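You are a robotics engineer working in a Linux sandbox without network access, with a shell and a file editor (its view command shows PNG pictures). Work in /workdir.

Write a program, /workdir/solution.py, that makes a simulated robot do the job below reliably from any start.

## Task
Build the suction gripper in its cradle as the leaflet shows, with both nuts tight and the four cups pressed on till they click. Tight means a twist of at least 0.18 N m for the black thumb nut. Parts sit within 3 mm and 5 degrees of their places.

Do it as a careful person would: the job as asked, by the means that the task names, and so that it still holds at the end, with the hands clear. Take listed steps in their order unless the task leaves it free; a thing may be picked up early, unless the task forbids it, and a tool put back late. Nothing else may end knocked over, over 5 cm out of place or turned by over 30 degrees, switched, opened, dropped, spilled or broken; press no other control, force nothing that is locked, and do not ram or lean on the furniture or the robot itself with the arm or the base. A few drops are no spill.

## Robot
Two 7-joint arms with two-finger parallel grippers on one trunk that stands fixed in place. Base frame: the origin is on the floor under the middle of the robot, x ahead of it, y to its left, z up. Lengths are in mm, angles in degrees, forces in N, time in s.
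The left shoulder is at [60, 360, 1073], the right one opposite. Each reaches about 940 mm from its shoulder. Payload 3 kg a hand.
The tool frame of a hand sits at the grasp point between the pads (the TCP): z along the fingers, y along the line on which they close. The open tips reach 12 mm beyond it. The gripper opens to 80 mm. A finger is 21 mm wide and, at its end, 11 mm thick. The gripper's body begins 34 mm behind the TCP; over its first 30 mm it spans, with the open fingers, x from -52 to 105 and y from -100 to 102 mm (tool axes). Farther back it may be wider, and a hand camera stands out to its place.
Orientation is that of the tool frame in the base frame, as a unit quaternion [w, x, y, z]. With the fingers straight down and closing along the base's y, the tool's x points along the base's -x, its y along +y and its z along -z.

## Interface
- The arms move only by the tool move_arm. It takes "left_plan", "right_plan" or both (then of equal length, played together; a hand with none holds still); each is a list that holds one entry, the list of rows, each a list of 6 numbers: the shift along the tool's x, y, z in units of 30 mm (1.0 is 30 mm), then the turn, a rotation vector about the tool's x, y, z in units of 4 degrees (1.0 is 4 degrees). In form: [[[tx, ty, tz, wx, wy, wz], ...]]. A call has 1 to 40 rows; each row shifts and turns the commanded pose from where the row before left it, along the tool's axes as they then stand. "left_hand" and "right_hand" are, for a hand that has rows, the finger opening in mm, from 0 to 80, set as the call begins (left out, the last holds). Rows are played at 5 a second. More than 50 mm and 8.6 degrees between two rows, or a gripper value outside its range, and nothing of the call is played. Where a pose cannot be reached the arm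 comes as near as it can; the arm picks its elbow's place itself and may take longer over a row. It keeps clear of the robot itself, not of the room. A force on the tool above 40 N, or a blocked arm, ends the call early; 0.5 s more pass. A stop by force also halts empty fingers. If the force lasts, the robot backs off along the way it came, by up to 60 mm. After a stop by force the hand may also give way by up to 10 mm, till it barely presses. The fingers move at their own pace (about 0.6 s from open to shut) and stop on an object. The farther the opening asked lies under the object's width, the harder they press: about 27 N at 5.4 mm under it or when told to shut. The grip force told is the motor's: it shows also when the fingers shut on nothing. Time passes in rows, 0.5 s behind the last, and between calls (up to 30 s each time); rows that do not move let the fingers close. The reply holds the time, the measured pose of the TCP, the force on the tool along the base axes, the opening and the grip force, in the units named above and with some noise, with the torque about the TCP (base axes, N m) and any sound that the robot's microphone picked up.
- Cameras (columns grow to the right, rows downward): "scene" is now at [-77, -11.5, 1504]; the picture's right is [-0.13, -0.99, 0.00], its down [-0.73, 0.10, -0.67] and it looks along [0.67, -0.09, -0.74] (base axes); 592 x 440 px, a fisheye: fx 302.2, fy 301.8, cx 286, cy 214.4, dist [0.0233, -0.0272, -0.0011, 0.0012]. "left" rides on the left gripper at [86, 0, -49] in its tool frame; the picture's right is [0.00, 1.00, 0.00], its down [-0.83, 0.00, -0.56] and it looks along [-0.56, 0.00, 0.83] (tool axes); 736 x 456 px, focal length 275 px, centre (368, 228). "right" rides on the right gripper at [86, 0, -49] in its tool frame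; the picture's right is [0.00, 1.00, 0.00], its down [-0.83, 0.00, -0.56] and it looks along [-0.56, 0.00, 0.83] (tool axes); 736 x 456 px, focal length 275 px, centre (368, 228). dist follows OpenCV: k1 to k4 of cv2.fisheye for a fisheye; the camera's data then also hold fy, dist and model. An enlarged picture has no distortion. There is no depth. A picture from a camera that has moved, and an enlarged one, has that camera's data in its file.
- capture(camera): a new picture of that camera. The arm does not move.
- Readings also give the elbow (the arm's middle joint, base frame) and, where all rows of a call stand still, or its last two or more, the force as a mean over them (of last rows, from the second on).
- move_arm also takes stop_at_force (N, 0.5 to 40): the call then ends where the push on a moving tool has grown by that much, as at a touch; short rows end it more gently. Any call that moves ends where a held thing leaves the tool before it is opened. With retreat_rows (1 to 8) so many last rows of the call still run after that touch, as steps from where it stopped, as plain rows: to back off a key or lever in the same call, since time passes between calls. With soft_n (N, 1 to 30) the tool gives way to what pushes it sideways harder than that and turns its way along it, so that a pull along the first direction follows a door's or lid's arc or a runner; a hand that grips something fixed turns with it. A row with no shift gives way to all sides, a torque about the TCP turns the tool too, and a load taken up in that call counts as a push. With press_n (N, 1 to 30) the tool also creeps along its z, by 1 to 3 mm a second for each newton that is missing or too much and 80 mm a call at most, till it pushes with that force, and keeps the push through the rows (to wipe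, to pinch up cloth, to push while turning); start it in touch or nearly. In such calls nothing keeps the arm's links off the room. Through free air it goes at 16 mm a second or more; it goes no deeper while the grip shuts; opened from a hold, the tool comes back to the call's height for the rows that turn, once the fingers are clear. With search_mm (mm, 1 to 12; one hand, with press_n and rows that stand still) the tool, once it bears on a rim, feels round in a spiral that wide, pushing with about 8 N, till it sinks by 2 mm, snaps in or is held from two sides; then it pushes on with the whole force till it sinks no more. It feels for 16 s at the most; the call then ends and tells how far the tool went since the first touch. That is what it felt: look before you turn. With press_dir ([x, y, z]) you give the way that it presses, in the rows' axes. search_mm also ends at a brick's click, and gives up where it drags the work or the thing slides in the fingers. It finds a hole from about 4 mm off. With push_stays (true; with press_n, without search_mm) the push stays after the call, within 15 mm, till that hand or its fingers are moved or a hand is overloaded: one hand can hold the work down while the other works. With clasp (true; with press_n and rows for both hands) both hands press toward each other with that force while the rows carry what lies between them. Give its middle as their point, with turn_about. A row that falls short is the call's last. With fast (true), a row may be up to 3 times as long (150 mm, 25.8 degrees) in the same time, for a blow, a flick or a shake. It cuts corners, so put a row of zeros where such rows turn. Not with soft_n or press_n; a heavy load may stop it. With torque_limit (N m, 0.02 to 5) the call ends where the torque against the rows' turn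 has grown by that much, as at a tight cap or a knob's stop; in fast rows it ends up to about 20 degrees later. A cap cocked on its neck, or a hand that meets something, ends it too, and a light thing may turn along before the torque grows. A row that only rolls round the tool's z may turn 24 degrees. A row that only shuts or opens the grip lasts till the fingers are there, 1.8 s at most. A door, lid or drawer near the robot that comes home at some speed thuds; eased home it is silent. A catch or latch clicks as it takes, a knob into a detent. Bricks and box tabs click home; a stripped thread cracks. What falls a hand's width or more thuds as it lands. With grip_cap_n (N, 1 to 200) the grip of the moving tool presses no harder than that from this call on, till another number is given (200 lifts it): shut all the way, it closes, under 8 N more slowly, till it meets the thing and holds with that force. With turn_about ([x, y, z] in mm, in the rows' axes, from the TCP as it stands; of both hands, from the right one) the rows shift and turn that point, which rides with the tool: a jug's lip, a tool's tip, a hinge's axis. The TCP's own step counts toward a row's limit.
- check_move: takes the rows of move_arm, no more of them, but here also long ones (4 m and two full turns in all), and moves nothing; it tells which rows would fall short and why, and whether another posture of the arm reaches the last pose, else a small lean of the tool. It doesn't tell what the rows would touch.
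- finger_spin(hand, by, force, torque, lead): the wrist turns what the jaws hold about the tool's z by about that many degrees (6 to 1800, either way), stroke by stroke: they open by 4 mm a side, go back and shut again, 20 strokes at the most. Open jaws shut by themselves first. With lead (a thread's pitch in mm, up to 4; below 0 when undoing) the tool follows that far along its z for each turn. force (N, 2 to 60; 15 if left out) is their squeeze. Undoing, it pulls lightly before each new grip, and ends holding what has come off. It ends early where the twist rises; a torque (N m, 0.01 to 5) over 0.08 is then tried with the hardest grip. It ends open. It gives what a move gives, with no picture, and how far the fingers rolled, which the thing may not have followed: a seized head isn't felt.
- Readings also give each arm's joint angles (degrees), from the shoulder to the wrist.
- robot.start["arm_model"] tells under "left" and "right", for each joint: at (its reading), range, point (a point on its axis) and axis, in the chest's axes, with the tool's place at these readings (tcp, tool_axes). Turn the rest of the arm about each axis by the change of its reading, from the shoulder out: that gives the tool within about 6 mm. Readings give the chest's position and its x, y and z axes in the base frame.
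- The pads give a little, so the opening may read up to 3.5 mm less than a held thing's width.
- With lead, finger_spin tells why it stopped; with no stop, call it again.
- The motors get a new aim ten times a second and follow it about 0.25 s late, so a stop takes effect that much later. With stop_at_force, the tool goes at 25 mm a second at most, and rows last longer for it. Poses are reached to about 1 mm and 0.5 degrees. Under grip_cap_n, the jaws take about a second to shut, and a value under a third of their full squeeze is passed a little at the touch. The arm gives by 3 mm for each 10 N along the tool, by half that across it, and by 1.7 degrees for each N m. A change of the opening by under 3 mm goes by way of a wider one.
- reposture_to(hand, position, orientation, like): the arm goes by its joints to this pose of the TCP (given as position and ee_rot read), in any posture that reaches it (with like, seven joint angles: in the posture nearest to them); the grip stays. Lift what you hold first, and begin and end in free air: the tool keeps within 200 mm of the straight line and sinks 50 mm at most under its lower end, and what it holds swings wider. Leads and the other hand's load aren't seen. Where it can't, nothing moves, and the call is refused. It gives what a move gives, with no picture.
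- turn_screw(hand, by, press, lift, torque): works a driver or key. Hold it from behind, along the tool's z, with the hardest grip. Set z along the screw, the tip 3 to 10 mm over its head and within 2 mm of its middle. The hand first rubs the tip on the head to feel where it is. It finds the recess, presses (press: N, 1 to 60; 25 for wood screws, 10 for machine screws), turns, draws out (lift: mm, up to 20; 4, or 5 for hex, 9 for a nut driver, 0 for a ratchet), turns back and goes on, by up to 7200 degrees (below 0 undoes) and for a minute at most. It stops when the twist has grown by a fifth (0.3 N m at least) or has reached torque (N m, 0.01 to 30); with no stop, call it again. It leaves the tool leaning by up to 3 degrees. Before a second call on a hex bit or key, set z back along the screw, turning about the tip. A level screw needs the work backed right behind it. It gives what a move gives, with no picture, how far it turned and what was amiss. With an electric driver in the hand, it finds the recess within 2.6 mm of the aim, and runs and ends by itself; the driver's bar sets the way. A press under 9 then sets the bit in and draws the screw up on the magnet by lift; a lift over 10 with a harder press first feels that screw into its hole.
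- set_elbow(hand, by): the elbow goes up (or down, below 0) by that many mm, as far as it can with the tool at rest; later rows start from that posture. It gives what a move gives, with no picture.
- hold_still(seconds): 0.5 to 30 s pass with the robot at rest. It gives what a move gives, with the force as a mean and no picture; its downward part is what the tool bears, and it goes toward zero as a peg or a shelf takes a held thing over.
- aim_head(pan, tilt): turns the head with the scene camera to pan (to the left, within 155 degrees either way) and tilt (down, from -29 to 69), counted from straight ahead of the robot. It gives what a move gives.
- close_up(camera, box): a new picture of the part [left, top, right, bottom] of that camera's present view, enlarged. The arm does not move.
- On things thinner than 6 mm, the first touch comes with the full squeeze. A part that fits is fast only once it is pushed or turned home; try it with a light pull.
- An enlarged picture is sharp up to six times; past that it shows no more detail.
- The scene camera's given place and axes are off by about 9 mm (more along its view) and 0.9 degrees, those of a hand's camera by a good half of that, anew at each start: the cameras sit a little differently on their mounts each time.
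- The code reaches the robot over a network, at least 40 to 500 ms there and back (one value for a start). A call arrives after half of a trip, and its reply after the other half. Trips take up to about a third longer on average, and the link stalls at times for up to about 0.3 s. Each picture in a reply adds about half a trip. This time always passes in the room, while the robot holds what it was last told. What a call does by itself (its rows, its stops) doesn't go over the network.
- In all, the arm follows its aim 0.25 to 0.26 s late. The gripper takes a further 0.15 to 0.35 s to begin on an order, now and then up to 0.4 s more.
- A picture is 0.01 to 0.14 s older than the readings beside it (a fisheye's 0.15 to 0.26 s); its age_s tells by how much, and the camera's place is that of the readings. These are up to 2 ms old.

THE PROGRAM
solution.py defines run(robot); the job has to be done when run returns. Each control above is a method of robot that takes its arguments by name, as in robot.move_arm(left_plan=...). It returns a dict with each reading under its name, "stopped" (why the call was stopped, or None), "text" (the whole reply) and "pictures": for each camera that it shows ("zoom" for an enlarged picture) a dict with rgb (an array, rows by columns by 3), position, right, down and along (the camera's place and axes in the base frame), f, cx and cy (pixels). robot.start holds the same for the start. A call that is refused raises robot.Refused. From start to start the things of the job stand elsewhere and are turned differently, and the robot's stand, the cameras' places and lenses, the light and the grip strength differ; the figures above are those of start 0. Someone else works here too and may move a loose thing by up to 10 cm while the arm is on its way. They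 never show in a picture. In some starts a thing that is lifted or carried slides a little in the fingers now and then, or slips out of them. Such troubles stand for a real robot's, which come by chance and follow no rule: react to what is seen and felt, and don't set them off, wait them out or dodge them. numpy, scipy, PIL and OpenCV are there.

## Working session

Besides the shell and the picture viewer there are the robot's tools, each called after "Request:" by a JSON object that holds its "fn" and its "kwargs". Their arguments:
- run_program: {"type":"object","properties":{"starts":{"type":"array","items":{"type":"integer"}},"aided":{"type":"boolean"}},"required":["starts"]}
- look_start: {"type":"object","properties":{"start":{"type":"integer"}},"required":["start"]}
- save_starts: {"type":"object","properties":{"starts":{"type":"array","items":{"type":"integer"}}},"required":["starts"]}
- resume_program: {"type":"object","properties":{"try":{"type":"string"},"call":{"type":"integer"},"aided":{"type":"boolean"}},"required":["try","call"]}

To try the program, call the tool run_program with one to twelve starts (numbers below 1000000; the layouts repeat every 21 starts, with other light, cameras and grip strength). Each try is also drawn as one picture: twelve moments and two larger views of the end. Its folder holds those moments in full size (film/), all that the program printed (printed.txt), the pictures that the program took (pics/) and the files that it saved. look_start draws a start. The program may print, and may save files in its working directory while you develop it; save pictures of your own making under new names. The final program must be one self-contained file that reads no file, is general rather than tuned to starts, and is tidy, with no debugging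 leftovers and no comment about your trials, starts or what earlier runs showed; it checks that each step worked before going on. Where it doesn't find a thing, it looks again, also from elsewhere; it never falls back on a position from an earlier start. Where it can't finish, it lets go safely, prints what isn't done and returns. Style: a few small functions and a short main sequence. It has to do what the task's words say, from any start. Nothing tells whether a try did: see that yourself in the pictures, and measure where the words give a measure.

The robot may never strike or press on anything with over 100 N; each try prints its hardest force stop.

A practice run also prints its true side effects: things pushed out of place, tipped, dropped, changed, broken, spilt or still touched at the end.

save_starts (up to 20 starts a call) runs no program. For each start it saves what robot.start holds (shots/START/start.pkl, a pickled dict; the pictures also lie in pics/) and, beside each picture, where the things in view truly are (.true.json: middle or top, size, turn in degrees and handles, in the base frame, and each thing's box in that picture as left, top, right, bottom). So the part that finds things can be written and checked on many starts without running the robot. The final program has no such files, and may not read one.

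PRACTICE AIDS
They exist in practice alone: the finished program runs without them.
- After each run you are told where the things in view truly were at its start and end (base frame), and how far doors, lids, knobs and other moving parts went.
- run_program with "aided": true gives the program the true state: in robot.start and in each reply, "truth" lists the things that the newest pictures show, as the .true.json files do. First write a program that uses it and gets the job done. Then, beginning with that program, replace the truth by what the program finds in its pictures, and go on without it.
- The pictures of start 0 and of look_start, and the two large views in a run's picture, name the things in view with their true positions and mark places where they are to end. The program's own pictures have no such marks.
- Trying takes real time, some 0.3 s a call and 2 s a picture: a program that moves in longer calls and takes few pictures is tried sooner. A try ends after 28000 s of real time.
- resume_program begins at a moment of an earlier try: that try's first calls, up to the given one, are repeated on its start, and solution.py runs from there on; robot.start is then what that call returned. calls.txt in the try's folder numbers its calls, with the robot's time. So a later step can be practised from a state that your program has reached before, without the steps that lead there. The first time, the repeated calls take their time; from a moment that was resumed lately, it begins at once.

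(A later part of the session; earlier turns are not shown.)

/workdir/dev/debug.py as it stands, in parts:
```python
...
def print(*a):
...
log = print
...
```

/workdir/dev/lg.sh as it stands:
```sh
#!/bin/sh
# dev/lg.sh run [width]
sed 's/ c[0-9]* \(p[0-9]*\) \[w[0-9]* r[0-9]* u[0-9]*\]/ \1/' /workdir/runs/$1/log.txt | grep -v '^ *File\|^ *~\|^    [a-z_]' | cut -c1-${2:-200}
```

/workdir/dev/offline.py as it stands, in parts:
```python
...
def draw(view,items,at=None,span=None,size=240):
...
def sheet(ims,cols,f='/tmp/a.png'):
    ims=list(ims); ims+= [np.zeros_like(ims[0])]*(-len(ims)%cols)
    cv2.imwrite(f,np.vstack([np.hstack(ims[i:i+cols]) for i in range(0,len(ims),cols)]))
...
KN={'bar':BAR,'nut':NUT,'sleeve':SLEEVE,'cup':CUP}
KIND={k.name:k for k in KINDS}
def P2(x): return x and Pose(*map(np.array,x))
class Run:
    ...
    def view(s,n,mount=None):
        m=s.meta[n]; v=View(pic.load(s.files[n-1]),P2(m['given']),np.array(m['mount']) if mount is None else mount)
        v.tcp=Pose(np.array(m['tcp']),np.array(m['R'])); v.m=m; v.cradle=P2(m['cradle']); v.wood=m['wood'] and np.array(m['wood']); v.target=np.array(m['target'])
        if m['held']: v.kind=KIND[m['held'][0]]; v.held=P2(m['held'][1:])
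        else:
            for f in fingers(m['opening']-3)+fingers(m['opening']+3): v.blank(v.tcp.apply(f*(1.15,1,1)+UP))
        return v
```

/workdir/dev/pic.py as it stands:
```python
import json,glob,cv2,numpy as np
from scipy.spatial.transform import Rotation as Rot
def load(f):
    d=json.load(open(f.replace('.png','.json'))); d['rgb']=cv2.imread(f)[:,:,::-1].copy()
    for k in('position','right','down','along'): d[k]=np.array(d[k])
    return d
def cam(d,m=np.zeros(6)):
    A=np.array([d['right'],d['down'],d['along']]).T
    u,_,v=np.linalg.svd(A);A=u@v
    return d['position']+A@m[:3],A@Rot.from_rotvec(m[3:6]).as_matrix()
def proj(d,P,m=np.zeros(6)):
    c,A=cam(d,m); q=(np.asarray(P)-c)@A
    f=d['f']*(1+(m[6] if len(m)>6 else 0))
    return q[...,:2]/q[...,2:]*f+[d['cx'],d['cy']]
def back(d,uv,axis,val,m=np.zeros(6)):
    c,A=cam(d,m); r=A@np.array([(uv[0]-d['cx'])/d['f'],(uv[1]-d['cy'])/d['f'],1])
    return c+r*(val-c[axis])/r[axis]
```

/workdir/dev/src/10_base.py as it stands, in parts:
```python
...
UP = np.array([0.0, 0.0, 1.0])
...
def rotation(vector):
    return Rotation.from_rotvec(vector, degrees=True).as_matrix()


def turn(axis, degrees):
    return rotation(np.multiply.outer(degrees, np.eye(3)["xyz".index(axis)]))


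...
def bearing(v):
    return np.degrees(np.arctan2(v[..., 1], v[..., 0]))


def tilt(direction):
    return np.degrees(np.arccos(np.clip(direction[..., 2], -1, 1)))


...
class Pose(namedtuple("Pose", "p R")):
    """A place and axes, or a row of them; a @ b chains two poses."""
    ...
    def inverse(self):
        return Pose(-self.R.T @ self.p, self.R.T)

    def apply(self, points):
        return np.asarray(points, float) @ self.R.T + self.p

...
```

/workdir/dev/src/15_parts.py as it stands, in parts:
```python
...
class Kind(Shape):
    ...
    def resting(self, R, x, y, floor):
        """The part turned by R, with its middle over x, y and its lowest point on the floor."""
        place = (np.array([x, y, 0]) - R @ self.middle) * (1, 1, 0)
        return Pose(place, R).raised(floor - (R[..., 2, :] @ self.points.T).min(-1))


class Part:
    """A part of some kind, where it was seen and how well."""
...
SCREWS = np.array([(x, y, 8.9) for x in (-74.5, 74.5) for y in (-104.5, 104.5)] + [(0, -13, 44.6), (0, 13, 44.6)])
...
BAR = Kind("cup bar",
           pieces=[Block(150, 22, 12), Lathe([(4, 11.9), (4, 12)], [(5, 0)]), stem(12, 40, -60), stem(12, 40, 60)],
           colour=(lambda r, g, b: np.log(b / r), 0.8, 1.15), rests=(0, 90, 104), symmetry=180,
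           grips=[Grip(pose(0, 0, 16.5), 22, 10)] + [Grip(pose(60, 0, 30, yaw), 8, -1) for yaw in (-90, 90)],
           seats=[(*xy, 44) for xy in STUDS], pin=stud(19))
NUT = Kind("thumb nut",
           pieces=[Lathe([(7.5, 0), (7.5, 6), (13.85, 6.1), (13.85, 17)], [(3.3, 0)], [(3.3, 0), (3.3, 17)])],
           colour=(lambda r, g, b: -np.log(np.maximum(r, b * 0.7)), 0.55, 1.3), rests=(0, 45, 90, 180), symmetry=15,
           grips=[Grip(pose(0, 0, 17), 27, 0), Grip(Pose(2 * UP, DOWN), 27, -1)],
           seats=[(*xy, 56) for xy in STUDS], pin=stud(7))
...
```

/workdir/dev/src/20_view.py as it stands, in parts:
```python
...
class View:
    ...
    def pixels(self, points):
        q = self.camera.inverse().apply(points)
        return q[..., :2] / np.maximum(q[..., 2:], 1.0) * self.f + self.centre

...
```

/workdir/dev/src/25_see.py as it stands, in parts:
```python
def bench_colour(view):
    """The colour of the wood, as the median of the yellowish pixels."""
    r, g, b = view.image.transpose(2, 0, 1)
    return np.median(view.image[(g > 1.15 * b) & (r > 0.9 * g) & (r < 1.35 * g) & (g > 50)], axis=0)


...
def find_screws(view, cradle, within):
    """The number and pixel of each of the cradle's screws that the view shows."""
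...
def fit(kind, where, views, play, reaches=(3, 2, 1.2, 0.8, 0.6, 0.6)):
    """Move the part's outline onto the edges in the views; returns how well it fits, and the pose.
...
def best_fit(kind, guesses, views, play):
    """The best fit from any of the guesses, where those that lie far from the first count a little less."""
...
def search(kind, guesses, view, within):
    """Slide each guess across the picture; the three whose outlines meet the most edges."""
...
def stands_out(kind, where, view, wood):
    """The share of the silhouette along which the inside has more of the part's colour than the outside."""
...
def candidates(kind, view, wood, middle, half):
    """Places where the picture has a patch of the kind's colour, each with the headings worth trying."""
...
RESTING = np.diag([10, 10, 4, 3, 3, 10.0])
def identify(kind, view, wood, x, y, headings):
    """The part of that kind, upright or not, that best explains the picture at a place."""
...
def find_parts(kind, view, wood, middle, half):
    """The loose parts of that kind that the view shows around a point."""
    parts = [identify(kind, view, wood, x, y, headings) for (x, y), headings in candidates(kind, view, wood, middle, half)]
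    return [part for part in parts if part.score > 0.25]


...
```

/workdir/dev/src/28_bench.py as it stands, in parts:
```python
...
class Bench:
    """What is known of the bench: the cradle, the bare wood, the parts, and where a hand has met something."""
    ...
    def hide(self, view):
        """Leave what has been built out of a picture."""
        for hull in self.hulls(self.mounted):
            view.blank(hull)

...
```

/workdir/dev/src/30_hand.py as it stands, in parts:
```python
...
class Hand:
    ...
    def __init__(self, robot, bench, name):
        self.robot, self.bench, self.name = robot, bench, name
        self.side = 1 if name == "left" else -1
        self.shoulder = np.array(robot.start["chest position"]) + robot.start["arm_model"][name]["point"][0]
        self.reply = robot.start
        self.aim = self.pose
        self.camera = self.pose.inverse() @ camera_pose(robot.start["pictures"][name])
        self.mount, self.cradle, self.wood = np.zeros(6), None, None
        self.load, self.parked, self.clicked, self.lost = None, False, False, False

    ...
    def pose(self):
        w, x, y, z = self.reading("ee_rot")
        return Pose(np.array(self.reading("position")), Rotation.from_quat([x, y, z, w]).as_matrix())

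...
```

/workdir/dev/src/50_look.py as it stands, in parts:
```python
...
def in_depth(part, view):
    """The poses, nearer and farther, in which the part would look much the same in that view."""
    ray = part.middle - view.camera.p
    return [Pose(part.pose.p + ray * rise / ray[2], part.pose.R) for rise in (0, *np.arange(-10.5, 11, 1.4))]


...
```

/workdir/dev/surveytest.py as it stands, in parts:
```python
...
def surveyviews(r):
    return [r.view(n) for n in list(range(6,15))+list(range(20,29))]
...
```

View /tmp/a.png

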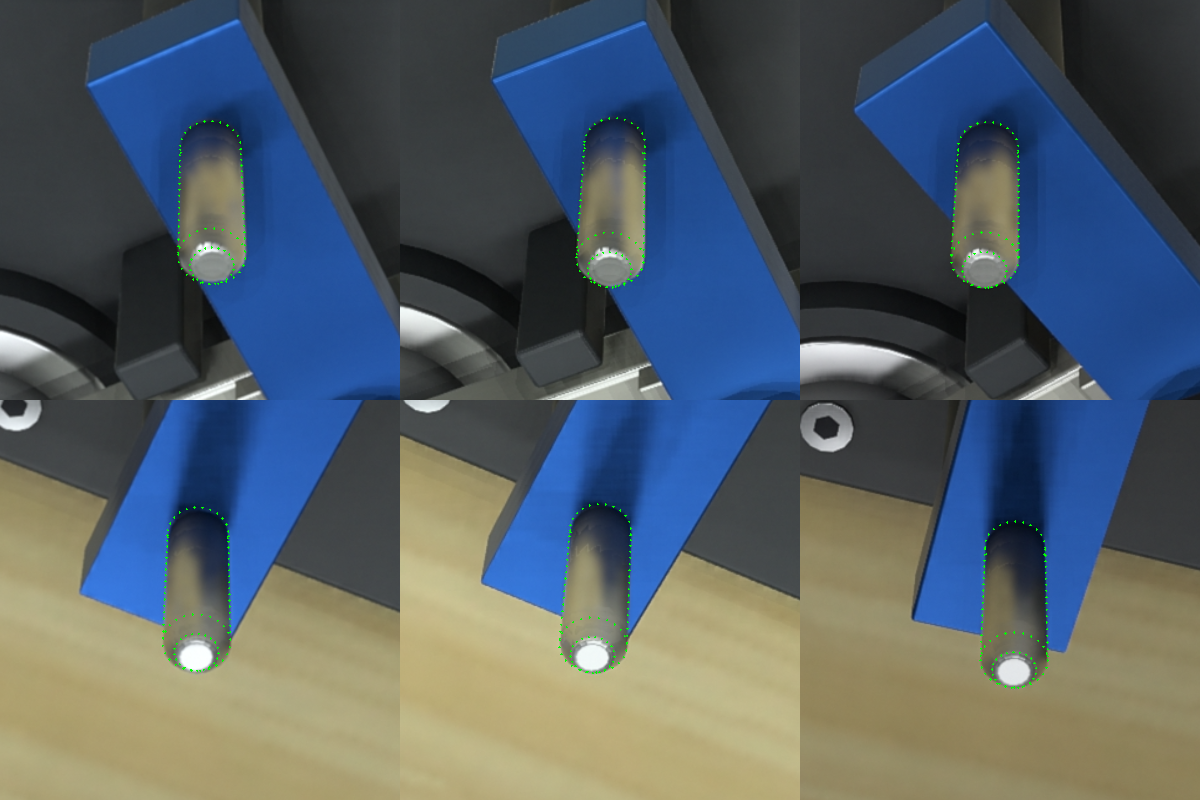

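```bash
cd /workdir && cat > /tmp/p.py <<'E'
exec(open('/workdir/dev/surveytest.py').read().split("if __name__")[0])
ims=[]
for s,kn,c in ((5,'nut',(639,345,748)),(13,'nut',(579,-103,748)),(14,'nut',(596,-220,748)),(17,'nut',(563,318,748)),(3,'bar',(885,334,760)),(17,'bar',(600,-97,760)),(14,'bar',(599,-116,760)),(8,'bar',(621,141,760)),(12,'bar',(741,-113,760))):
    r=Run(f'017_start{s}'); V=surveyviews(r); c=np.array(c,float); kind=KN[kn]
    V=sorted(V,key=lambda v:np.abs(v.target-c)[:2].max())[:2]
    for v in V:
        b=Bench(); b.cradle=v.cradle; w=bench_colour(v); b.hide(v)
        out=[]
        for (x,y),h in candidates(kind,v,v.wood,c,10):
            p=identify(kind,v,v.wood,x,y,h); out.append((kind,p.pose,'%.2f so%.2f t%d'%(p.score,stands_out(kind,p.pose,v,v.wood),p.tilt)))
        print(s,kn,(v.target-c).round(),v.wood,w,[o[2] for o in out])
        ims.append(draw(v,out[:1],c,2*kind.radius+30,220))
sheet(ims,6)
E
OMP_NUM_THREADS=1 python3 /tmp/p.py
```

```text
5 nut [-11. -89.  -8.] [180. 170. 124.] [195. 183. 134.] ['0.35 so1.00 t0']
5 nut [-11. 101.  -8.] [180. 170. 124.] [197. 187. 138.] ['0.36 so0.99 t89']
13 nut [ 15. -46.  -8.] [191. 175. 125.] [199. 182. 130.] ['0.31 so1.00 t0']
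13 nut [ 14. 134.  -8.] [208. 187. 135.] [206. 185. 133.] ['0.53 so1.00 t1']
14 nut [ -3. -48.  -8.] [187. 172. 125.] [188. 174. 126.] ['0.30 so1.00 t45']
14 nut [137. -48.  -8.] [187. 172. 125.] [189. 172. 123.] ['0.15 so0.52 t89']
17 nut [32. 45. -8.] [221. 198. 138.] [216. 194. 136.] ['0.39 so1.00 t0']
17 nut [  31. -145.   -8.] [221. 198. 138.] [222. 200. 140.] ['0.38 so0.76 t0']
3 bar [-11. -42. -20.] [165. 146.  98.] [180. 159. 107.] ['0.31 so0.88 t110']
3 bar [-11. 148. -20.] [165. 146.  98.] [169. 149. 100.] ['0.33 so0.80 t88']
17 bar [ -6.  90. -20.] [165. 149. 105.] [168. 151. 106.] ['0.37 so0.63 t0']
17 bar [  -7. -100.  -20.] [165. 149. 105.] [164. 148. 102.] ['0.38 so0.87 t84']
14 bar [ -6.  38. -20.] [187. 172. 125.] [190. 175. 127.] ['0.32 so0.54 t1']
14 bar [134.  38. -20.] [187. 172. 125.] [197. 180. 130.] []
8 bar [-27.  80. -20.] [136. 127.  91.] [168. 155. 112.] ['0.27 so0.49 t1']
8 bar [ -27. -110.  -20.] [136. 127.  91.] [164. 152. 109.] ['0.52 so0.91 t2']
12 bar [ -5. -84. -20.] [173. 167. 125.] [176. 168. 124.] ['0.24 so0.47 t1']
12 bar [ -7. 106. -20.] [173. 167. 125.] [180. 173. 130.] ['0.44 so0.71 t1']
```

View /tmp/a.png

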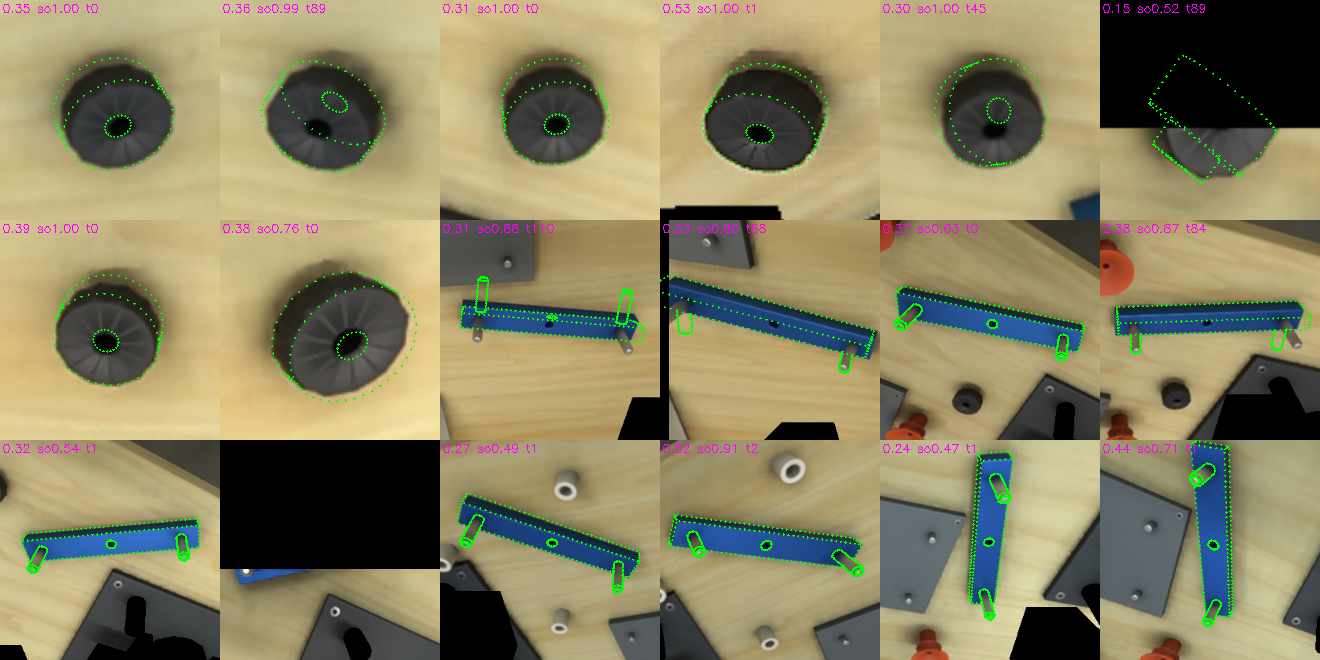

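```bash
cd /workdir && python3 - <<'E'
import glob,re,collections
out=collections.defaultdict(list)
for f in sorted(glob.glob('runs/01[267]_*/log.txt')):
    kind=None
    for l in open(f):
        m=re.search(r'PLAN (cup bar|thumb nut|sleeve|cup) ',l)
        if m: kind=m[1]; out[kind].append('|')
        if ' felt ' in l and f.startswith('runs/017'):
            v=[float(x) for x in re.findall(r'-?\d+\.?\d*',l.split('felt')[1])[:3]]
            out[kind].append('%.1f,%.1f:%.1f'%tuple(v))
for k,v in out.items(): print(k,re.sub(r'(\| )+','| ',' '.join(v)))
E
dev/lg.sh 017_start18 200 | sed -n '/ 993 p94/,/1113 p110/p'; awk '{a[$2]+=$3; b[$2]+=$4; n[$2]++} END{for(k in a) print k,n[k],a[k],b[k]}' runs/017_start5/times.txt; tail -2 runs/017_start5/log.txt | cut -c1-100
```

```text
cup bar | 1.1,0.2:1.0 | 0.5,-0.1:0.3 | 0.6,0.3:0.5 | 0.6,-0.1:-0.1 | 0.1,-0.1:0.1 | 0.4,-0.2:0.9 | -0.1,0.5:1.3 | -0.1,0.2:1.3 | 0.6,0.2:1.2 | 0.9,0.5:0.0 | -0.2,0.2:0.7 | 0.2,-0.9:2.0 0.7,-0.2:2.1 | 0.8,-0.6:0.6 | 0.8,-0.4:0.9 | 0.8,0.4:18.0 | -0.3,0.2:0.3 | 0.4,0.2:2.3 | 0.4,-0.3:1.0 | 1.2,0.2:19.4 -0.7,-0.0:1.5
thumb nut | 0.8,-0.7:5.9 0.2,-0.4:5.9 | -0.0,0.2:5.9 | 0.8,-1.1:7.3 0.2,0.1:7.5 | 0.3,-0.5:5.8 | 0.6,0.5:6.6 | -0.0,0.1:6.6 | 0.2,-0.0:5.8 | 0.1,0.3:6.2 | -1.0,-1.0:6.8 0.1,0.4:6.7 | 0.4,1.5:6.2 -0.1,0.1:6.4 | 0.3,-0.1:6.8 | 1.0,-0.1:5.9 -0.6,-0.1:6.1
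sleeve | 0.6,-0.6:0.3 | 1.5,0.8:0.3 | 0.8,0.1:0.5 | 0.6,0.0:25.8 | 0.2,0.2:0.1 | 0.2,0.4:0.0 | 0.2,0.3:0.8 | -0.6,-0.6:0.6 | 0.2,0.7:0.8 | 0.4,0.3:0.2 | -0.6,-0.1:0.0 | 0.8,-0.9:-0.3 | -0.4,-0.6:0.4 | 0.2,0.2:0.5 | 0.3,-0.6:26.2 | 1.1,-0.6:0.2
cup | -0.4,0.1:0.6 | 0.7,0.3:7.6 | |
 993 p94 locate cup 0.94 2 [ 742.27 -199.57  756.05] 0.20 T:cup 742,-200,756 t0
 993 p94 PLAN cup right ((-60,-78,74),None,8,0,2,94)
1005 p96 seat 0.82 [ 1.5  -1.18 -0.26]
1009 p97 unmoved 0.93 [-0.05 -0.23  0.67] T:cup 742,-200,756 t0
1014 p97 grasp [-0.25  1.5  -0.1 ] None
1016 p97 shut 36.50 33.80 [-0.80 0.70 -0.40]
1019 p98 load 0.89 [ 0.34  0.24 -1.67 -0.22 -0.17  0.  ] [689.54 -30.43 855.12] T:cup 690,-30,854 t1
1023 p98   hover [ 0.61 -0.18  0.32]
1026 p98    ! heard: snap
1026 p98   felt [-0.39  0.12  0.62] [-1.50 1.70 -1.20] stopped
1028 p98   press 12 {} [690.6 -31.  840.2] [-9.50 -3.30 11.90]
1042 p100 on_pin cup 0.92 [-58.49 -79.14  74.07] 0.08 -0.14 T:cup 691,-32,830 t0
1052 p102 locate cup 0.94 2 [ 631.48 -313.32  755.72] 0.14 T:cup 631,-313,756 t0
1052 p102 PLAN cup right ((-60,78,74),None,25,0,-5,220)
1062 p104 seat 0.81 [-1.59 -2.14 -0.11]
1068 p105 unmoved 0.91 [-0.57 -0.19  0.39] T:cup 631,-313,756 t0
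1072 p105 grasp [ 0.96 -0.    0.3 ] None
1074 p105 shut 36.20 34.10 [0.40 -0.10 0.50]
1079 p106 load 0.88 [-0.01 -0.05 -0.86  0.07 -0.73 -0.  ] [687.04 122.43 855.31] T:cup 687,122,855 t0
1083 p106   hover [ 1.02 -0.01  0.19]
1085 p106   felt [0.72 0.29 7.59] [0.70 0.00 -1.50] stopped
1087 p106    ! heard: snap
1087 p106    ! stopped in row 8 (right hand): it sank and bears again, or is held from two sides; the commanded pose is now the measured one
1087 p106   press 10 {'search_mm': 3} [688.4 123.6 840.5] [-0.20 -0.90 1.10]
1087 p106   searched [0.62 0.79 0.39]
1089 p106   press 12 {} [688.8 124.1 840.3] [-5.10 -5.00 10.80]
1103 p108 on_pin cup 0.90 [-60.35  77.    73.89] 0.19 -0.14 T:cup 689,124,830 t0
1113 p110 locate cup 0.90 2 [844.33 -92.05 755.77] 0.42 T:cup 844,-92,756 t0
finger_spin 6 344 458.4
move_arm 213 899.5 777.6
close_up 138 0 269.4
1078 c281 p102 [w1824 r1328 u176] on_pin sleeve 0.80 [60.92 78.04 55.94] 0.08 0.18 T:eve 810,55,805 
1232 c356 p138 [w2050 r1497 u229] Not finished: no sleeve was found within reach.
```

```bash
cd /workdir && cat > /tmp/p.py <<'E'
exec(open('/workdir/dev/offline.py').read())
ims=[]
for s,n in ((7,48),(12,259),(12,62)):
    r=Run(f'017_start{s}'); V=[r.view(n),r.view(n+1)]; kind=BAR
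    t=min((t for t in V[0].m['truth'] if t['name']=='cup bar'),key=lambda t:np.linalg.norm(t['centre']-V[0].target))
    true=kind.resting(turn('z',t['yaw']+90),*t['centre'][:2],740)
    found=[in_depth(seen,v) for v in V for seen in find_parts(kind,v,v.wood,v.target,10)]
    res=[best_fit(kind,g,V,RESTING) for g in found]+[fit(kind,true,V,RESTING,(1.2,.8,.6,.6))]
    print(s,t['centre'],t['yaw'],[(round(sc,2),w.apply(kind.middle),round(tilt(w.R[:,2]),1)) for sc,w in res])
    w=max(res[:-1],key=lambda f:f[0])[1]
    ims+=[draw(v,[(kind,w,'')],v.target,170,450) for v in V]
sheet(ims[0::2]+ims[1::2],3)
E
OMP_NUM_THREADS=1 python3 /tmp/p.py
```

```text
7 [684.0, -304.0, 760.0] -90.0 [(np.float64(0.67), array([ 683.68, -303.99,  756.75]), np.float64(0.6)), (np.float64(0.64), array([ 682.59, -304.  ,  756.55]), np.float64(0.6)), (np.float64(0.47), array([ 684.09, -304.03,  759.99]), np.float64(0.7))]
12 [741.0, -113.0, 760.0] -72.0 [(np.float64(0.43), array([ 738.27, -114.44,  761.19]), np.float64(0.6)), (np.float64(0.3), array([ 735.46, -101.12,  749.81]), np.float64(100.1)), (np.float64(0.53), array([ 741.13, -112.83,  759.58]), np.float64(0.6))]
12 [741.0, -113.0, 760.0] -72.0 [(np.float64(0.48), array([ 738.28, -114.22,  761.57]), np.float64(0.5)), (np.float64(0.57), array([ 741.05, -112.81,  759.54]), np.float64(0.9)), (np.float64(0.57), array([ 741.05, -112.78,  759.72]), np.float64(0.7))]
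```

View /tmp/a.png

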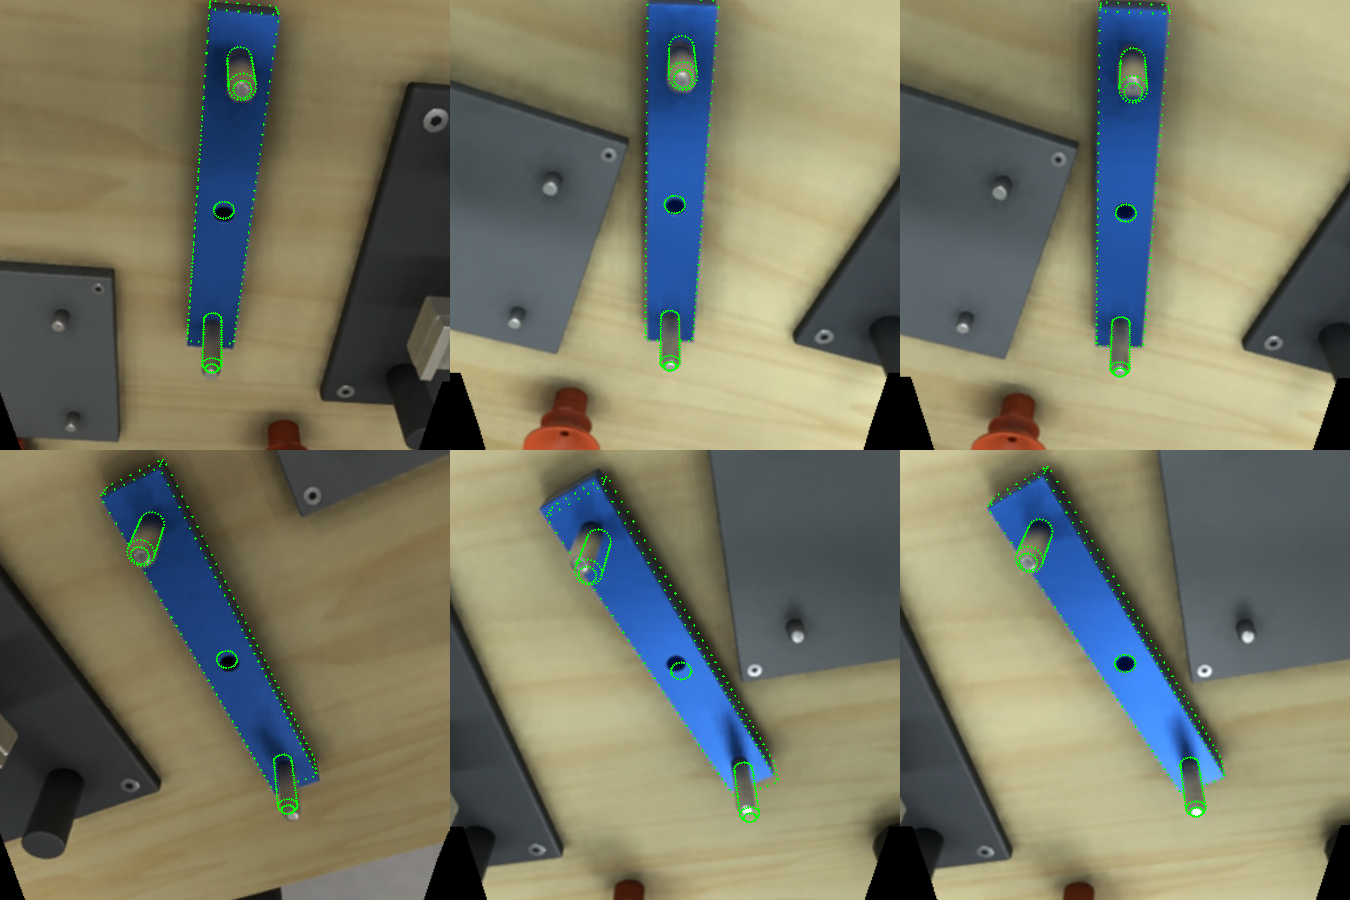

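```bash
cd /workdir && cat > /tmp/p.py <<'E'
exec(open('/workdir/dev/offline.py').read())
for s,ns in ((7,range(40,56)),(12,list(range(255,262))+[62,63])):
    r=Run(f'017_start{s}')
    for n in ns:
        m=r.meta[n]; j=json.load(open(r.files[n-1].replace('.png','.json')))
        R=np.array(m['R']); G=np.array(m['given'][1])
        print(s,n,m['hand'],np.array(j['position'])-m['given'][0],j.get('age_s'),np.round(m['tcp']),Rotation.from_matrix(R.T@G).as_rotvec(degrees=True), np.array(m['mount']))
E
OMP_NUM_THREADS=1 python3 /tmp/p.py; ls runs/017_start7/pics | head -4; cat runs/017_start7/pics/$(ls runs/017_start7/pics | grep json | sed -n 30p) | head -c 600
```

```text
7 40 left [0.03 0.04 0.2 ] 0.086 [644. 157. 878.] [-26.73 -26.84  87.2 ] [-3.94 -2.1   6.26  0.76 -0.2   0.51]
7 41 left [ 2.5  -0.73  0.74] 0.08 [697. 149. 877.] [-26.88 -26.74  87.07] [-3.94 -2.1   6.26  0.76 -0.2   0.51]
7 42 left [0.38 1.23 0.49] 0.082 [692. -38. 912.] [-26.76 -26.91  87.08] [-3.94 -2.1   6.26  0.76 -0.2   0.51]
7 43 left [ 2.65 -0.47  0.72] 0.063 [732. -40. 911.] [-26.91 -26.89  87.15] [-3.94 -2.1   6.26  0.76 -0.2   0.51]
7 44 left [2.31 0.56 1.01] 0.071 [670. 148. 806.] [-26.86 -26.94  87.12] [-3.94 -2.1   6.26  0.76 -0.2   0.51]
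7 45 left [0.22 0.11 0.18] 0.088 [713. -53. 834.] [-26.61 -26.87  87.11] [-3.94 -2.1   6.26  0.76 -0.2   0.51]
7 46 left [ 2.35 -1.33  0.72] 0.078 [735. -51. 923.] [-26.95 -26.67  87.09] [-3.94 -2.1   6.26  0.76 -0.2   0.51]
7 47 left [0.45 0.85 0.01] 0.072 [691. -36. 921.] [-26.74 -26.93  87.17] [-3.94 -2.1   6.26  0.76 -0.2   0.51]
7 48 right [-0.15 -0.71  0.44] 0.088 [ 657. -306.  876.] [-26.7 -26.8  87.1] [ 0.61 -1.45  1.04  0.33  0.14  0.04]
7 49 right [0.44 0.05 0.52] 0.081 [ 708. -315.  876.] [-26.98 -26.77  87.1 ] [ 0.61 -1.45  1.04  0.33  0.14  0.04]
7 50 right [-0.02 -0.58  0.15] 0.07 [ 687. -212.  912.] [-26.62 -26.83  87.11] [ 0.61 -1.45  1.04  0.33  0.14  0.04]
7 51 right [ 0.5  -0.48  0.41] 0.078 [ 734. -223.  912.] [-26.89 -26.81  87.17] [ 0.61 -1.45  1.04  0.33  0.14  0.04]
7 52 right [0.46 0.03 0.39] 0.093 [ 685. -305.  806.] [-26.94 -26.84  87.16] [ 0.61 -1.45  1.04  0.33  0.14  0.04]
7 53 right [-0.07 -0.47  0.02] 0.089 [ 714. -208.  837.] [-26.68 -26.84  87.18] [ 0.61 -1.45  1.04  0.33  0.14  0.04]
7 54 right [ 0.7  -0.18  0.37] 0.085 [ 738. -215.  920.] [-26.9  -26.64  87.26] [ 0.61 -1.45  1.04  0.33  0.14  0.04]
7 55 right [-0.11 -0.58  0.3 ] 0.082 [ 688. -214.  920.] [-26.6  -26.91  86.99] [ 0.61 -1.45  1.04  0.33  0.14  0.04]
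12 255 right [-0.46  0.09  0.14] 0.029 [781. -23. 930.] [-26.83 -26.84  87.05] [-0.36 -0.51 -4.99  0.    0.4  -0.11]
12 256 right [-0.89 -0.02  0.12] 0.033 [860. -52. 931.] [-26.87 -26.84  87.03] [-0.36 -0.51 -4.99  0.    0.4  -0.11]
12 257 right [-1.15  0.    0.3 ] 0.038 [ 878. -231.  933.] [-26.92 -26.74  87.12] [-0.36 -0.51 -4.99  0.    0.4  -0.11]
12 258 right [-0.92  0.28  0.07] 0.025 [ 884. -422.  933.] [-26.82 -26.81  87.01] [-0.36 -0.51 -4.99  0.    0.4  -0.11]
12 259 right [-0.06  0.15  0.02] 0.039 [ 717. -122.  877.] [-26.69 -26.72  87.08] [-0.36 -0.51 -4.99  0.    0.4  -0.11]
12 260 right [-0.61  0.3   0.26] 0.026 [ 767. -117.  878.] [-26.9  -26.93  87.01] [-0.36 -0.51 -4.99  0.    0.4  -0.11]
12 261 right [-0.13 -0.11  0.15] 0.036 [691.  -9. 910.] [-26.68 -26.79  87.17] [-0.36 -0.51 -4.99  0.    0.4  -0.11]
12 62 right [-0.25  0.05 -0.05] 0.035 [ 718. -122.  877.] [-26.73 -26.74  86.97] [-0.36 -0.51 -4.99  0.    0.4  -0.11]
12 63 right [-0.68  0.13 -0.01] 0.036 [ 766. -118.  877.] [-26.95 -26.83  87.09] [-0.36 -0.51 -4.99  0.    0.4  -0.11]
000_left.json
000_left.png
000_right.json
000_right.png
{"position": [716.2, -402.1, 972.4], "right": [0.0607, 0.9982, -0.0015], "down": [0.8272, -0.0494, 0.5596], "along": [0.5585, -0.0352, -0.8287], "f": 439.5, "cx": 366.4, "cy": 228.8, "age_s": 0.077}
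```

```bash
cd /workdir && cat > /tmp/p.py <<'E'
exec(open('/workdir/dev/offline.py').read())
for s in (0,3,5,6,7,8,12,13,14,17,18,19):
    r=Run(f'017_start{s}'); print(s,[ (np.array(r.meta[n]['cradle'][0]),round(bearing(np.array(r.meta[n]['cradle'][1])[:,0]),2)) for n in (6,20)])
r=Run('017_start7'); kind=BAR; ims=[]
for n in (48,49,52):
    v=r.view(n); true=kind.resting(turn('z',0),684,-304,740)
    res=[fit(kind,g,[v],np.diag([10,10,.1,1,1,10]),(1.2,.8,.6,.6)) for g in sorted(in_depth(Part(kind,true),v),key=lambda g:g.p[2])[3:-3]]
    print(n,' '.join('%.1f:%.2f'%(w.p[2],sc) for sc,w in res))
    w=fit(kind,true,[v],np.diag([10,10,.1,1,1,10]),(2,1.2,.8,.6,.6))[1]
    ims+=[draw(v,[(kind,w,'')],w.apply((x,0,15)),60,400) for x in (-60,60)]
sheet(ims[0::2]+ims[1::2],3)
E
OMP_NUM_THREADS=1 python3 /tmp/p.py
```

```text
0 [(array([ 713.51, -129.41,  740.39]), np.float64(-0.02)), (array([ 713.42, -129.41,  739.79]), np.float64(0.11))]
3 [(array([713.79,  11.79, 740.17]), np.float64(-0.08)), (array([713.85,  11.89, 739.69]), np.float64(-0.14))]
5 [(array([749.3 , -23.25, 739.74]), np.float64(0.18)), (array([749.33, -23.04, 739.27]), np.float64(0.1))]
6 [(array([749.17,  47.27, 740.2 ]), np.float64(0.08)), (array([749.03,  47.62, 740.8 ]), np.float64(0.06))]
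7 [(array([ 713.46, -129.83,  740.07]), np.float64(-0.23)), (array([ 713.29, -129.77,  740.25]), np.float64(-0.35))]
8 [(array([714.07, -58.94, 739.95]), np.float64(-0.06)), (array([713.98, -58.76, 739.7 ]), np.float64(-0.12))]
12 [(array([713.45,  82.56, 739.83]), np.float64(-0.4)), (array([713.45,  82.56, 739.41]), np.float64(0.43))]
13 [(array([713.49, -58.73, 740.02]), np.float64(0.05)), (array([713.79, -58.63, 739.17]), np.float64(0.25))]
14 [(array([713.69,  11.96, 740.01]), np.float64(-0.08)), (array([713.75,  11.88, 739.81]), np.float64(-0.19))]
17 [(array([713.91,  82.62, 739.37]), np.float64(-0.14)), (array([713.73,  82.73, 739.27]), np.float64(-0.14))]
18 [(array([749.43,  47.28, 739.67]), np.float64(-0.09)), (array([749.37,  47.41, 740.26]), np.float64(-0.14))]
19 [(array([713.49,  82.8 , 739.69]), np.float64(-0.07)), (array([713.44,  82.86, 739.75]), np.float64(0.25))]
48 733.7:0.58 735.1:0.64 736.5:0.72 737.9:0.74 739.3:0.75 740.0:0.72 740.7:0.72 742.1:0.68 743.5:0.62 744.9:0.53 746.3:0.49
49 733.7:0.36 735.1:0.50 736.5:0.48 737.9:0.71 739.3:0.78 740.0:0.79 740.7:0.80 742.1:0.67 743.5:0.62 744.9:0.58 746.3:0.52
52 733.7:0.32 735.1:0.33 736.5:0.40 737.9:0.48 739.3:0.65 740.0:0.72 740.7:0.79 742.1:0.65 743.5:0.56 744.9:0.45 746.3:0.42
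```

View /tmp/a.png

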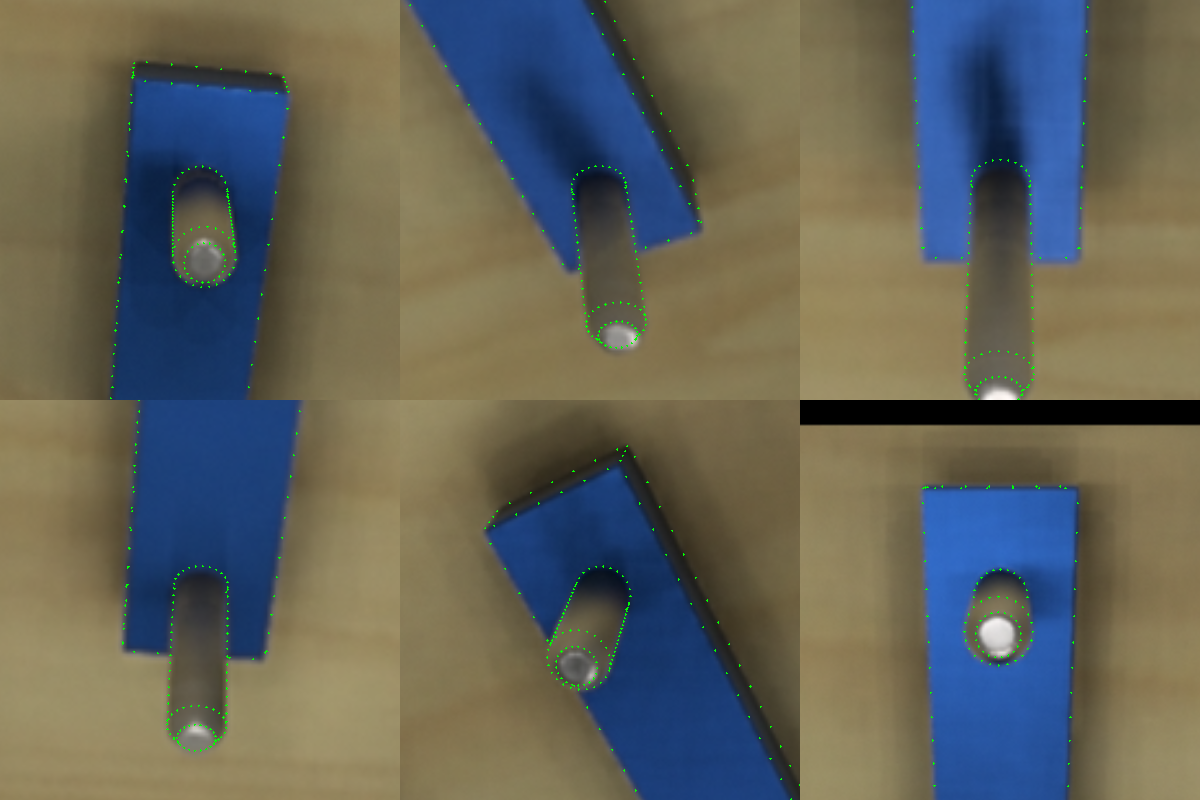

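```bash
cd /workdir && cat > /tmp/p.py <<'E'
exec(open('/workdir/dev/offline.py').read())
for s,ns,kind,c in ((7,(48,49,52),BAR,(684,-304,740,0)),(7,(54,55),BAR,(715,-207,784,0)),(7,(66,67,70),NUT,(650,-412,740,0)),(7,(40,41,44),BAR,(670,146,740,None)),(12,(259,260,263,62,63,66),BAR,(741,-113,740,18)),(13,(29,30,33,36,37,40),BAR,(723,-248,740,None))):
  r=Run(f'017_start{s}')
  for n in ns:
    v=r.view(n)
    t=min((t for t in v.m['truth'] if t['name'].endswith(kind.name)),key=lambda t:np.linalg.norm(np.subtract(t['centre'],c[:3])))
    true=pose(*c[:3],t['yaw']+90)
    sc,w=best_fit(kind,[true@pose(x,y,0) for x,y in product((0,-1.5,1.5,-3,3),repeat=2)],[v],np.diag([10,10,.05,.1,.1,10]))
    print(s,n,'%.2f'%sc,w.p-c[:3],round(bearing(w.R[:,0]),2),'yaw',round(bearing(-v.tcp.R[:,0])),'lean',round(tilt(-v.tcp.R[:,2])),t['centre'],t['yaw'])
E
OMP_NUM_THREADS=1 python3 /tmp/p.py; sed -n 135,150p runs/017_start7/calls.txt
```

```text
7 48 0.76 [-0.7  -0.09 -0.  ] -0.25 yaw 5 lean 0 [684.0, -304.0, 760.0] -90.0
7 49 0.78 [-0.01 -1.   -0.  ] -0.27 yaw 155 lean 0 [684.0, -304.0, 760.0] -90.0
7 52 0.70 [-0.37 -0.79  0.  ] -0.28 yaw 180 lean 10 [684.0, -304.0, 760.0] -90.0
7 54 0.69 [-0.13 -0.9   0.  ] 178.92 yaw 163 lean 0 [715.0, -207.0, 804.0] 89.0
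7 55 0.65 [-0.87 -0.1   0.  ] 178.94 yaw 13 lean 0 [715.0, -207.0, 804.0] 89.0
7 66 0.70 [-0.14  0.42 -0.  ] -143.0 yaw -5 lean 0 [650.0, -412.0, 748.0] 127.0
7 67 0.69 [ 0.55 -0.36 -0.  ] -143.0 yaw 145 lean 0 [650.0, -412.0, 748.0] 127.0
7 70 0.72 [-0.09  0.02 -0.  ] -143.0 yaw 45 lean 0 [650.0, -412.0, 748.0] 127.0
7 40 0.69 [-0.51  0.21  0.  ] -105.59 yaw -19 lean 0 [670.0, 146.0, 760.0] 165.0
7 41 0.74 [ 0.14 -0.08  0.  ] -105.72 yaw -170 lean 0 [670.0, 146.0, 760.0] 165.0
7 44 0.73 [-0.12  0.66 -0.  ] -105.56 yaw -106 lean 0 [670.0, 146.0, 760.0] 165.0
12 259 0.62 [-1.09 -1.07 -0.  ] 18.3 yaw 20 lean 0 [741.0, -113.0, 760.0] -72.0
12 260 0.66 [ 0.31  0.18 -0.  ] 18.29 yaw 170 lean 0 [741.0, -113.0, 760.0] -72.0
12 263 0.65 [-0.8  -1.12 -0.01] 18.21 yaw 18 lean 0 [741.0, -113.0, 760.0] -72.0
12 62 0.63 [-0.91 -0.87 -0.  ] 18.3 yaw 20 lean 0 [741.0, -113.0, 760.0] -72.0
12 63 0.71 [ 0.09  0.33 -0.  ] 18.28 yaw 170 lean 0 [741.0, -113.0, 760.0] -72.0
12 66 0.77 [ 0.31  0.82 -0.  ] 18.31 yaw -161 lean 0 [741.0, -113.0, 760.0] -72.0
13 29 0.69 [-0.39 -0.68 -0.  ] 25.41 yaw 10 lean 0 [723.0, -248.0, 760.0] -65.0
13 30 0.73 [ 1.33 -0.6  -0.01] 25.55 yaw 160 lean 0 [723.0, -248.0, 760.0] -65.0
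13 33 0.72 [ 0.9   0.54 -0.  ] 25.58 yaw -154 lean 0 [723.0, -248.0, 760.0] -65.0
13 36 0.70 [-0.46 -0.77 -0.  ] 25.41 yaw 10 lean 0 [723.0, -248.0, 760.0] -65.0
13 37 0.73 [ 1.25 -0.21 -0.  ] 25.53 yaw 160 lean 0 [723.0, -248.0, 760.0] -65.0
13 40 0.66 [-0.29 -1.36 -0.  ] 25.52 yaw 26 lean 10 [723.0, -248.0, 760.0] -65.0
135 440.0 s close_up
136 445.9 s move_arm
137 446.3 s close_up
138 452.6 s move_arm
139 456.9 s move_arm
140 457.3 s close_up
141 463.3 s move_arm
142 463.7 s close_up
143 470.5 s move_arm
144 470.9 s close_up
145 476.2 s move_arm
146 476.6 s close_up
147 481.6 s move_arm
148 482.0 s close_up
149 483.8 s move_arm
150 486.7 s move_arm
```

```bash
cd /workdir && cat > /tmp/cal1.py <<'E'
exec(open('/workdir/dev/offline.py').read())
import re
D={}
for s in (0,3,5,6,7,8,12,13,14,17,18,19):
    r=Run(f'017_start{s}')
    for hand,ns in (('left',(2,3,4,5)),('right',(16,17,18,19))):
        m=r.meta[ns[-1]+1]; cr=P2(m['cradle']); mount=np.array(m['mount'])
        V=[r.view(n,mount) for n in ns]
        D[s,hand]=dict(cr=cr,mount=mount,pairs=[],cal=[(v.given,v.tcp,v.f,v.centre,list(find_screws(v,cr,4))) for v in V])
    k=0
    for l in open(r.d+'/log.txt'):
        mm=re.search(r' p(\d+) .*\] (locate|PLAN|seat) ?(cup bar|thumb nut|sleeve|cup)?',l)
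        if not mm: continue
        n=int(mm[1])
        if mm[2]=='PLAN': kind=KIND[mm[3]]
        if mm[2]!='seat' or k>7: continue
        k+=1; V=[r.view(n-1),r.view(n)]; pin=kind.pin
        seat=Pose(V[0].target-pin.middle,np.eye(3)); obs=[]
        for v in V:
            sc,w=best_fit(pin,[seat@pose(x,y,0) for x,y in product((0,-1.5,1.5,-3,3),repeat=2)],[v],np.diag([3,3,.05,.05,.05,.05]))
            p=w.apply(pin.height*UP); obs.append((v.given,v.tcp,v.f,v.centre,v.pixels(p),p,sc))
        D[s,V[0].m['hand']]['pairs'].append(obs)
def plain(x):
    if isinstance(x,Pose): return ('P',x.p,x.R)
    if isinstance(x,dict): return {k:plain(v) for k,v in x.items()}
    if isinstance(x,(list,tuple)): return [plain(v) for v in x]
    return x
pickle.dump(plain(D),open('/tmp/cal.pkl','wb'))
E
OMP_NUM_THREADS=1 python3 /tmp/cal1.py
cat > /tmp/cal2.py <<'E'
exec(open('/workdir/dev/offline.py').read())
D=pickle.load(open('/tmp/cal.pkl','rb'))
PP=lambda x:Pose(x[1],x[2])
def cam(given,tcp,x):
    c=PP(given)@Pose(x[:3],rotation(x[3:6])); t=PP(tcp).p; T=rotation(np.r_[x[10:12],0])
    return Pose(t+T@(c.p-t),T@c.R)
def pix(c,f,cen,p): q=c.inverse().apply(p); return q[:2]/q[2]*f+cen
def run(name,sig):
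    allv=[];out=[];res=[]
    for key,d in D.items():
        cr=PP(d['cr'])
        def err(x):
            S=(cr@pose(*x[6:10])@Pose(np.zeros(3),rotation(np.r_[x[12:14],0]))).apply(SCREWS)
            return np.concatenate([pix(cam(g,t,x),f*(1+x[14]/100),c,S[i])-px for g,t,f,c,sc in d['cal'] for i,px in sc]+[x/sig])
        x=least_squares(err,np.r_[d['mount'],np.zeros(9)],loss='cauchy',f_scale=0.5).x
        res.append(np.sqrt(np.mean(err(x)[:-15]**2))); dv=[]
        for obs in d['pairs']:
            P=[]
            for g,t,f,c,px,p,sc in obs:
                C=cam(g,t,x); ray=C.R@np.r_[(px-c)/(f*(1+x[14]/100)),1]; P.append(C.p+ray*(p[2]+x[8]-C.p[2])/ray[2])
            dv.append((P[1]-P[0])[:2])
        if dv: allv+=dv; out.append('%s%s:%.1f'%(key[0],key[1][0],np.linalg.norm(np.mean(dv,0))))
    allv=np.array(allv); print(name,'resid %.2f'%np.mean(res),'mean',allv.mean(0),'sd',allv.std(0),' '.join(out))
e=1e-3
run('now',np.r_[[30]*10,e,e,e,e,e])
run('tilt',np.r_[[30]*10,2,2,e,e,e])
run('crtilt',np.r_[[30]*10,e,e,2,2,e])
run('both',np.r_[[30]*10,2,2,2,2,e])
run('f',np.r_[[30]*10,e,e,e,e,3])
run('all',np.r_[[30]*10,2,2,2,2,3])
E
OMP_NUM_THREADS=1 python3 /tmp/cal2.py
```

```text
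now resid 0.27 mean [0.19 0.05] sd [0.37 0.33] 0l:0.2 0r:0.2 3r:0.3 5l:0.2 5r:0.4 6l:0.2 6r:0.9 7l:0.2 7r:0.2 8l:0.2 8r:0.4 12l:0.2 12r:0.6 13r:0.5 14l:0.5 14r:0.4 17l:0.4 17r:0.6 18l:0.6 18r:0.6 19l:0.3 19r:0.2
tilt resid 0.25 mean [0.22 0.1 ] sd [0.37 0.53] 0l:0.7 0r:0.5 3r:0.7 5l:0.3 5r:0.4 6l:1.0 6r:0.7 7l:0.7 7r:0.6 8l:0.3 8r:0.4 12l:0.1 12r:0.9 13r:0.9 14l:0.6 14r:0.4 17l:0.6 17r:0.9 18l:0.5 18r:0.6 19l:0.3 19r:0.1
crtilt resid 0.25 mean [0.2  0.05] sd [0.36 0.5 ] 0l:0.4 0r:0.4 3r:0.4 5l:0.3 5r:0.2 6l:0.6 6r:0.8 7l:0.9 7r:0.5 8l:0.3 8r:0.3 12l:0.1 12r:0.9 13r:0.5 14l:0.5 14r:0.6 17l:0.7 17r:1.5 18l:0.6 18r:0.7 19l:0.3 19r:0.2
both resid 0.22 mean [0.24 0.11] sd [0.37 0.53] 0l:0.5 0r:0.5 3r:0.8 5l:0.4 5r:0.2 6l:1.0 6r:0.9 7l:0.9 7r:0.8 8l:0.3 8r:0.4 12l:0.1 12r:1.0 13r:0.7 14l:0.5 14r:0.1 17l:0.5 17r:1.1 18l:0.5 18r:0.6 19l:0.2 19r:0.1
f resid 0.26 mean [0.16 0.05] sd [0.37 0.33] 0l:0.2 0r:0.2 3r:0.3 5l:0.2 5r:0.4 6l:0.2 6r:0.9 7l:0.2 7r:0.2 8l:0.3 8r:0.4 12l:0.3 12r:0.6 13r:0.5 14l:0.5 14r:0.4 17l:0.4 17r:0.6 18l:0.6 18r:0.6 19l:0.3 19r:0.2
all resid 0.21 mean [0.22 0.1 ] sd [0.37 0.53] 0l:0.5 0r:0.5 3r:0.8 5l:0.4 5r:0.2 6l:1.0 6r:0.9 7l:0.9 7r:0.8 8l:0.4 8r:0.4 12l:0.2 12r:1.0 13r:0.6 14l:0.5 14r:0.1 17l:0.5 17r:1.1 18l:0.5 18r:0.5 19l:0.2 19r:0.1
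```

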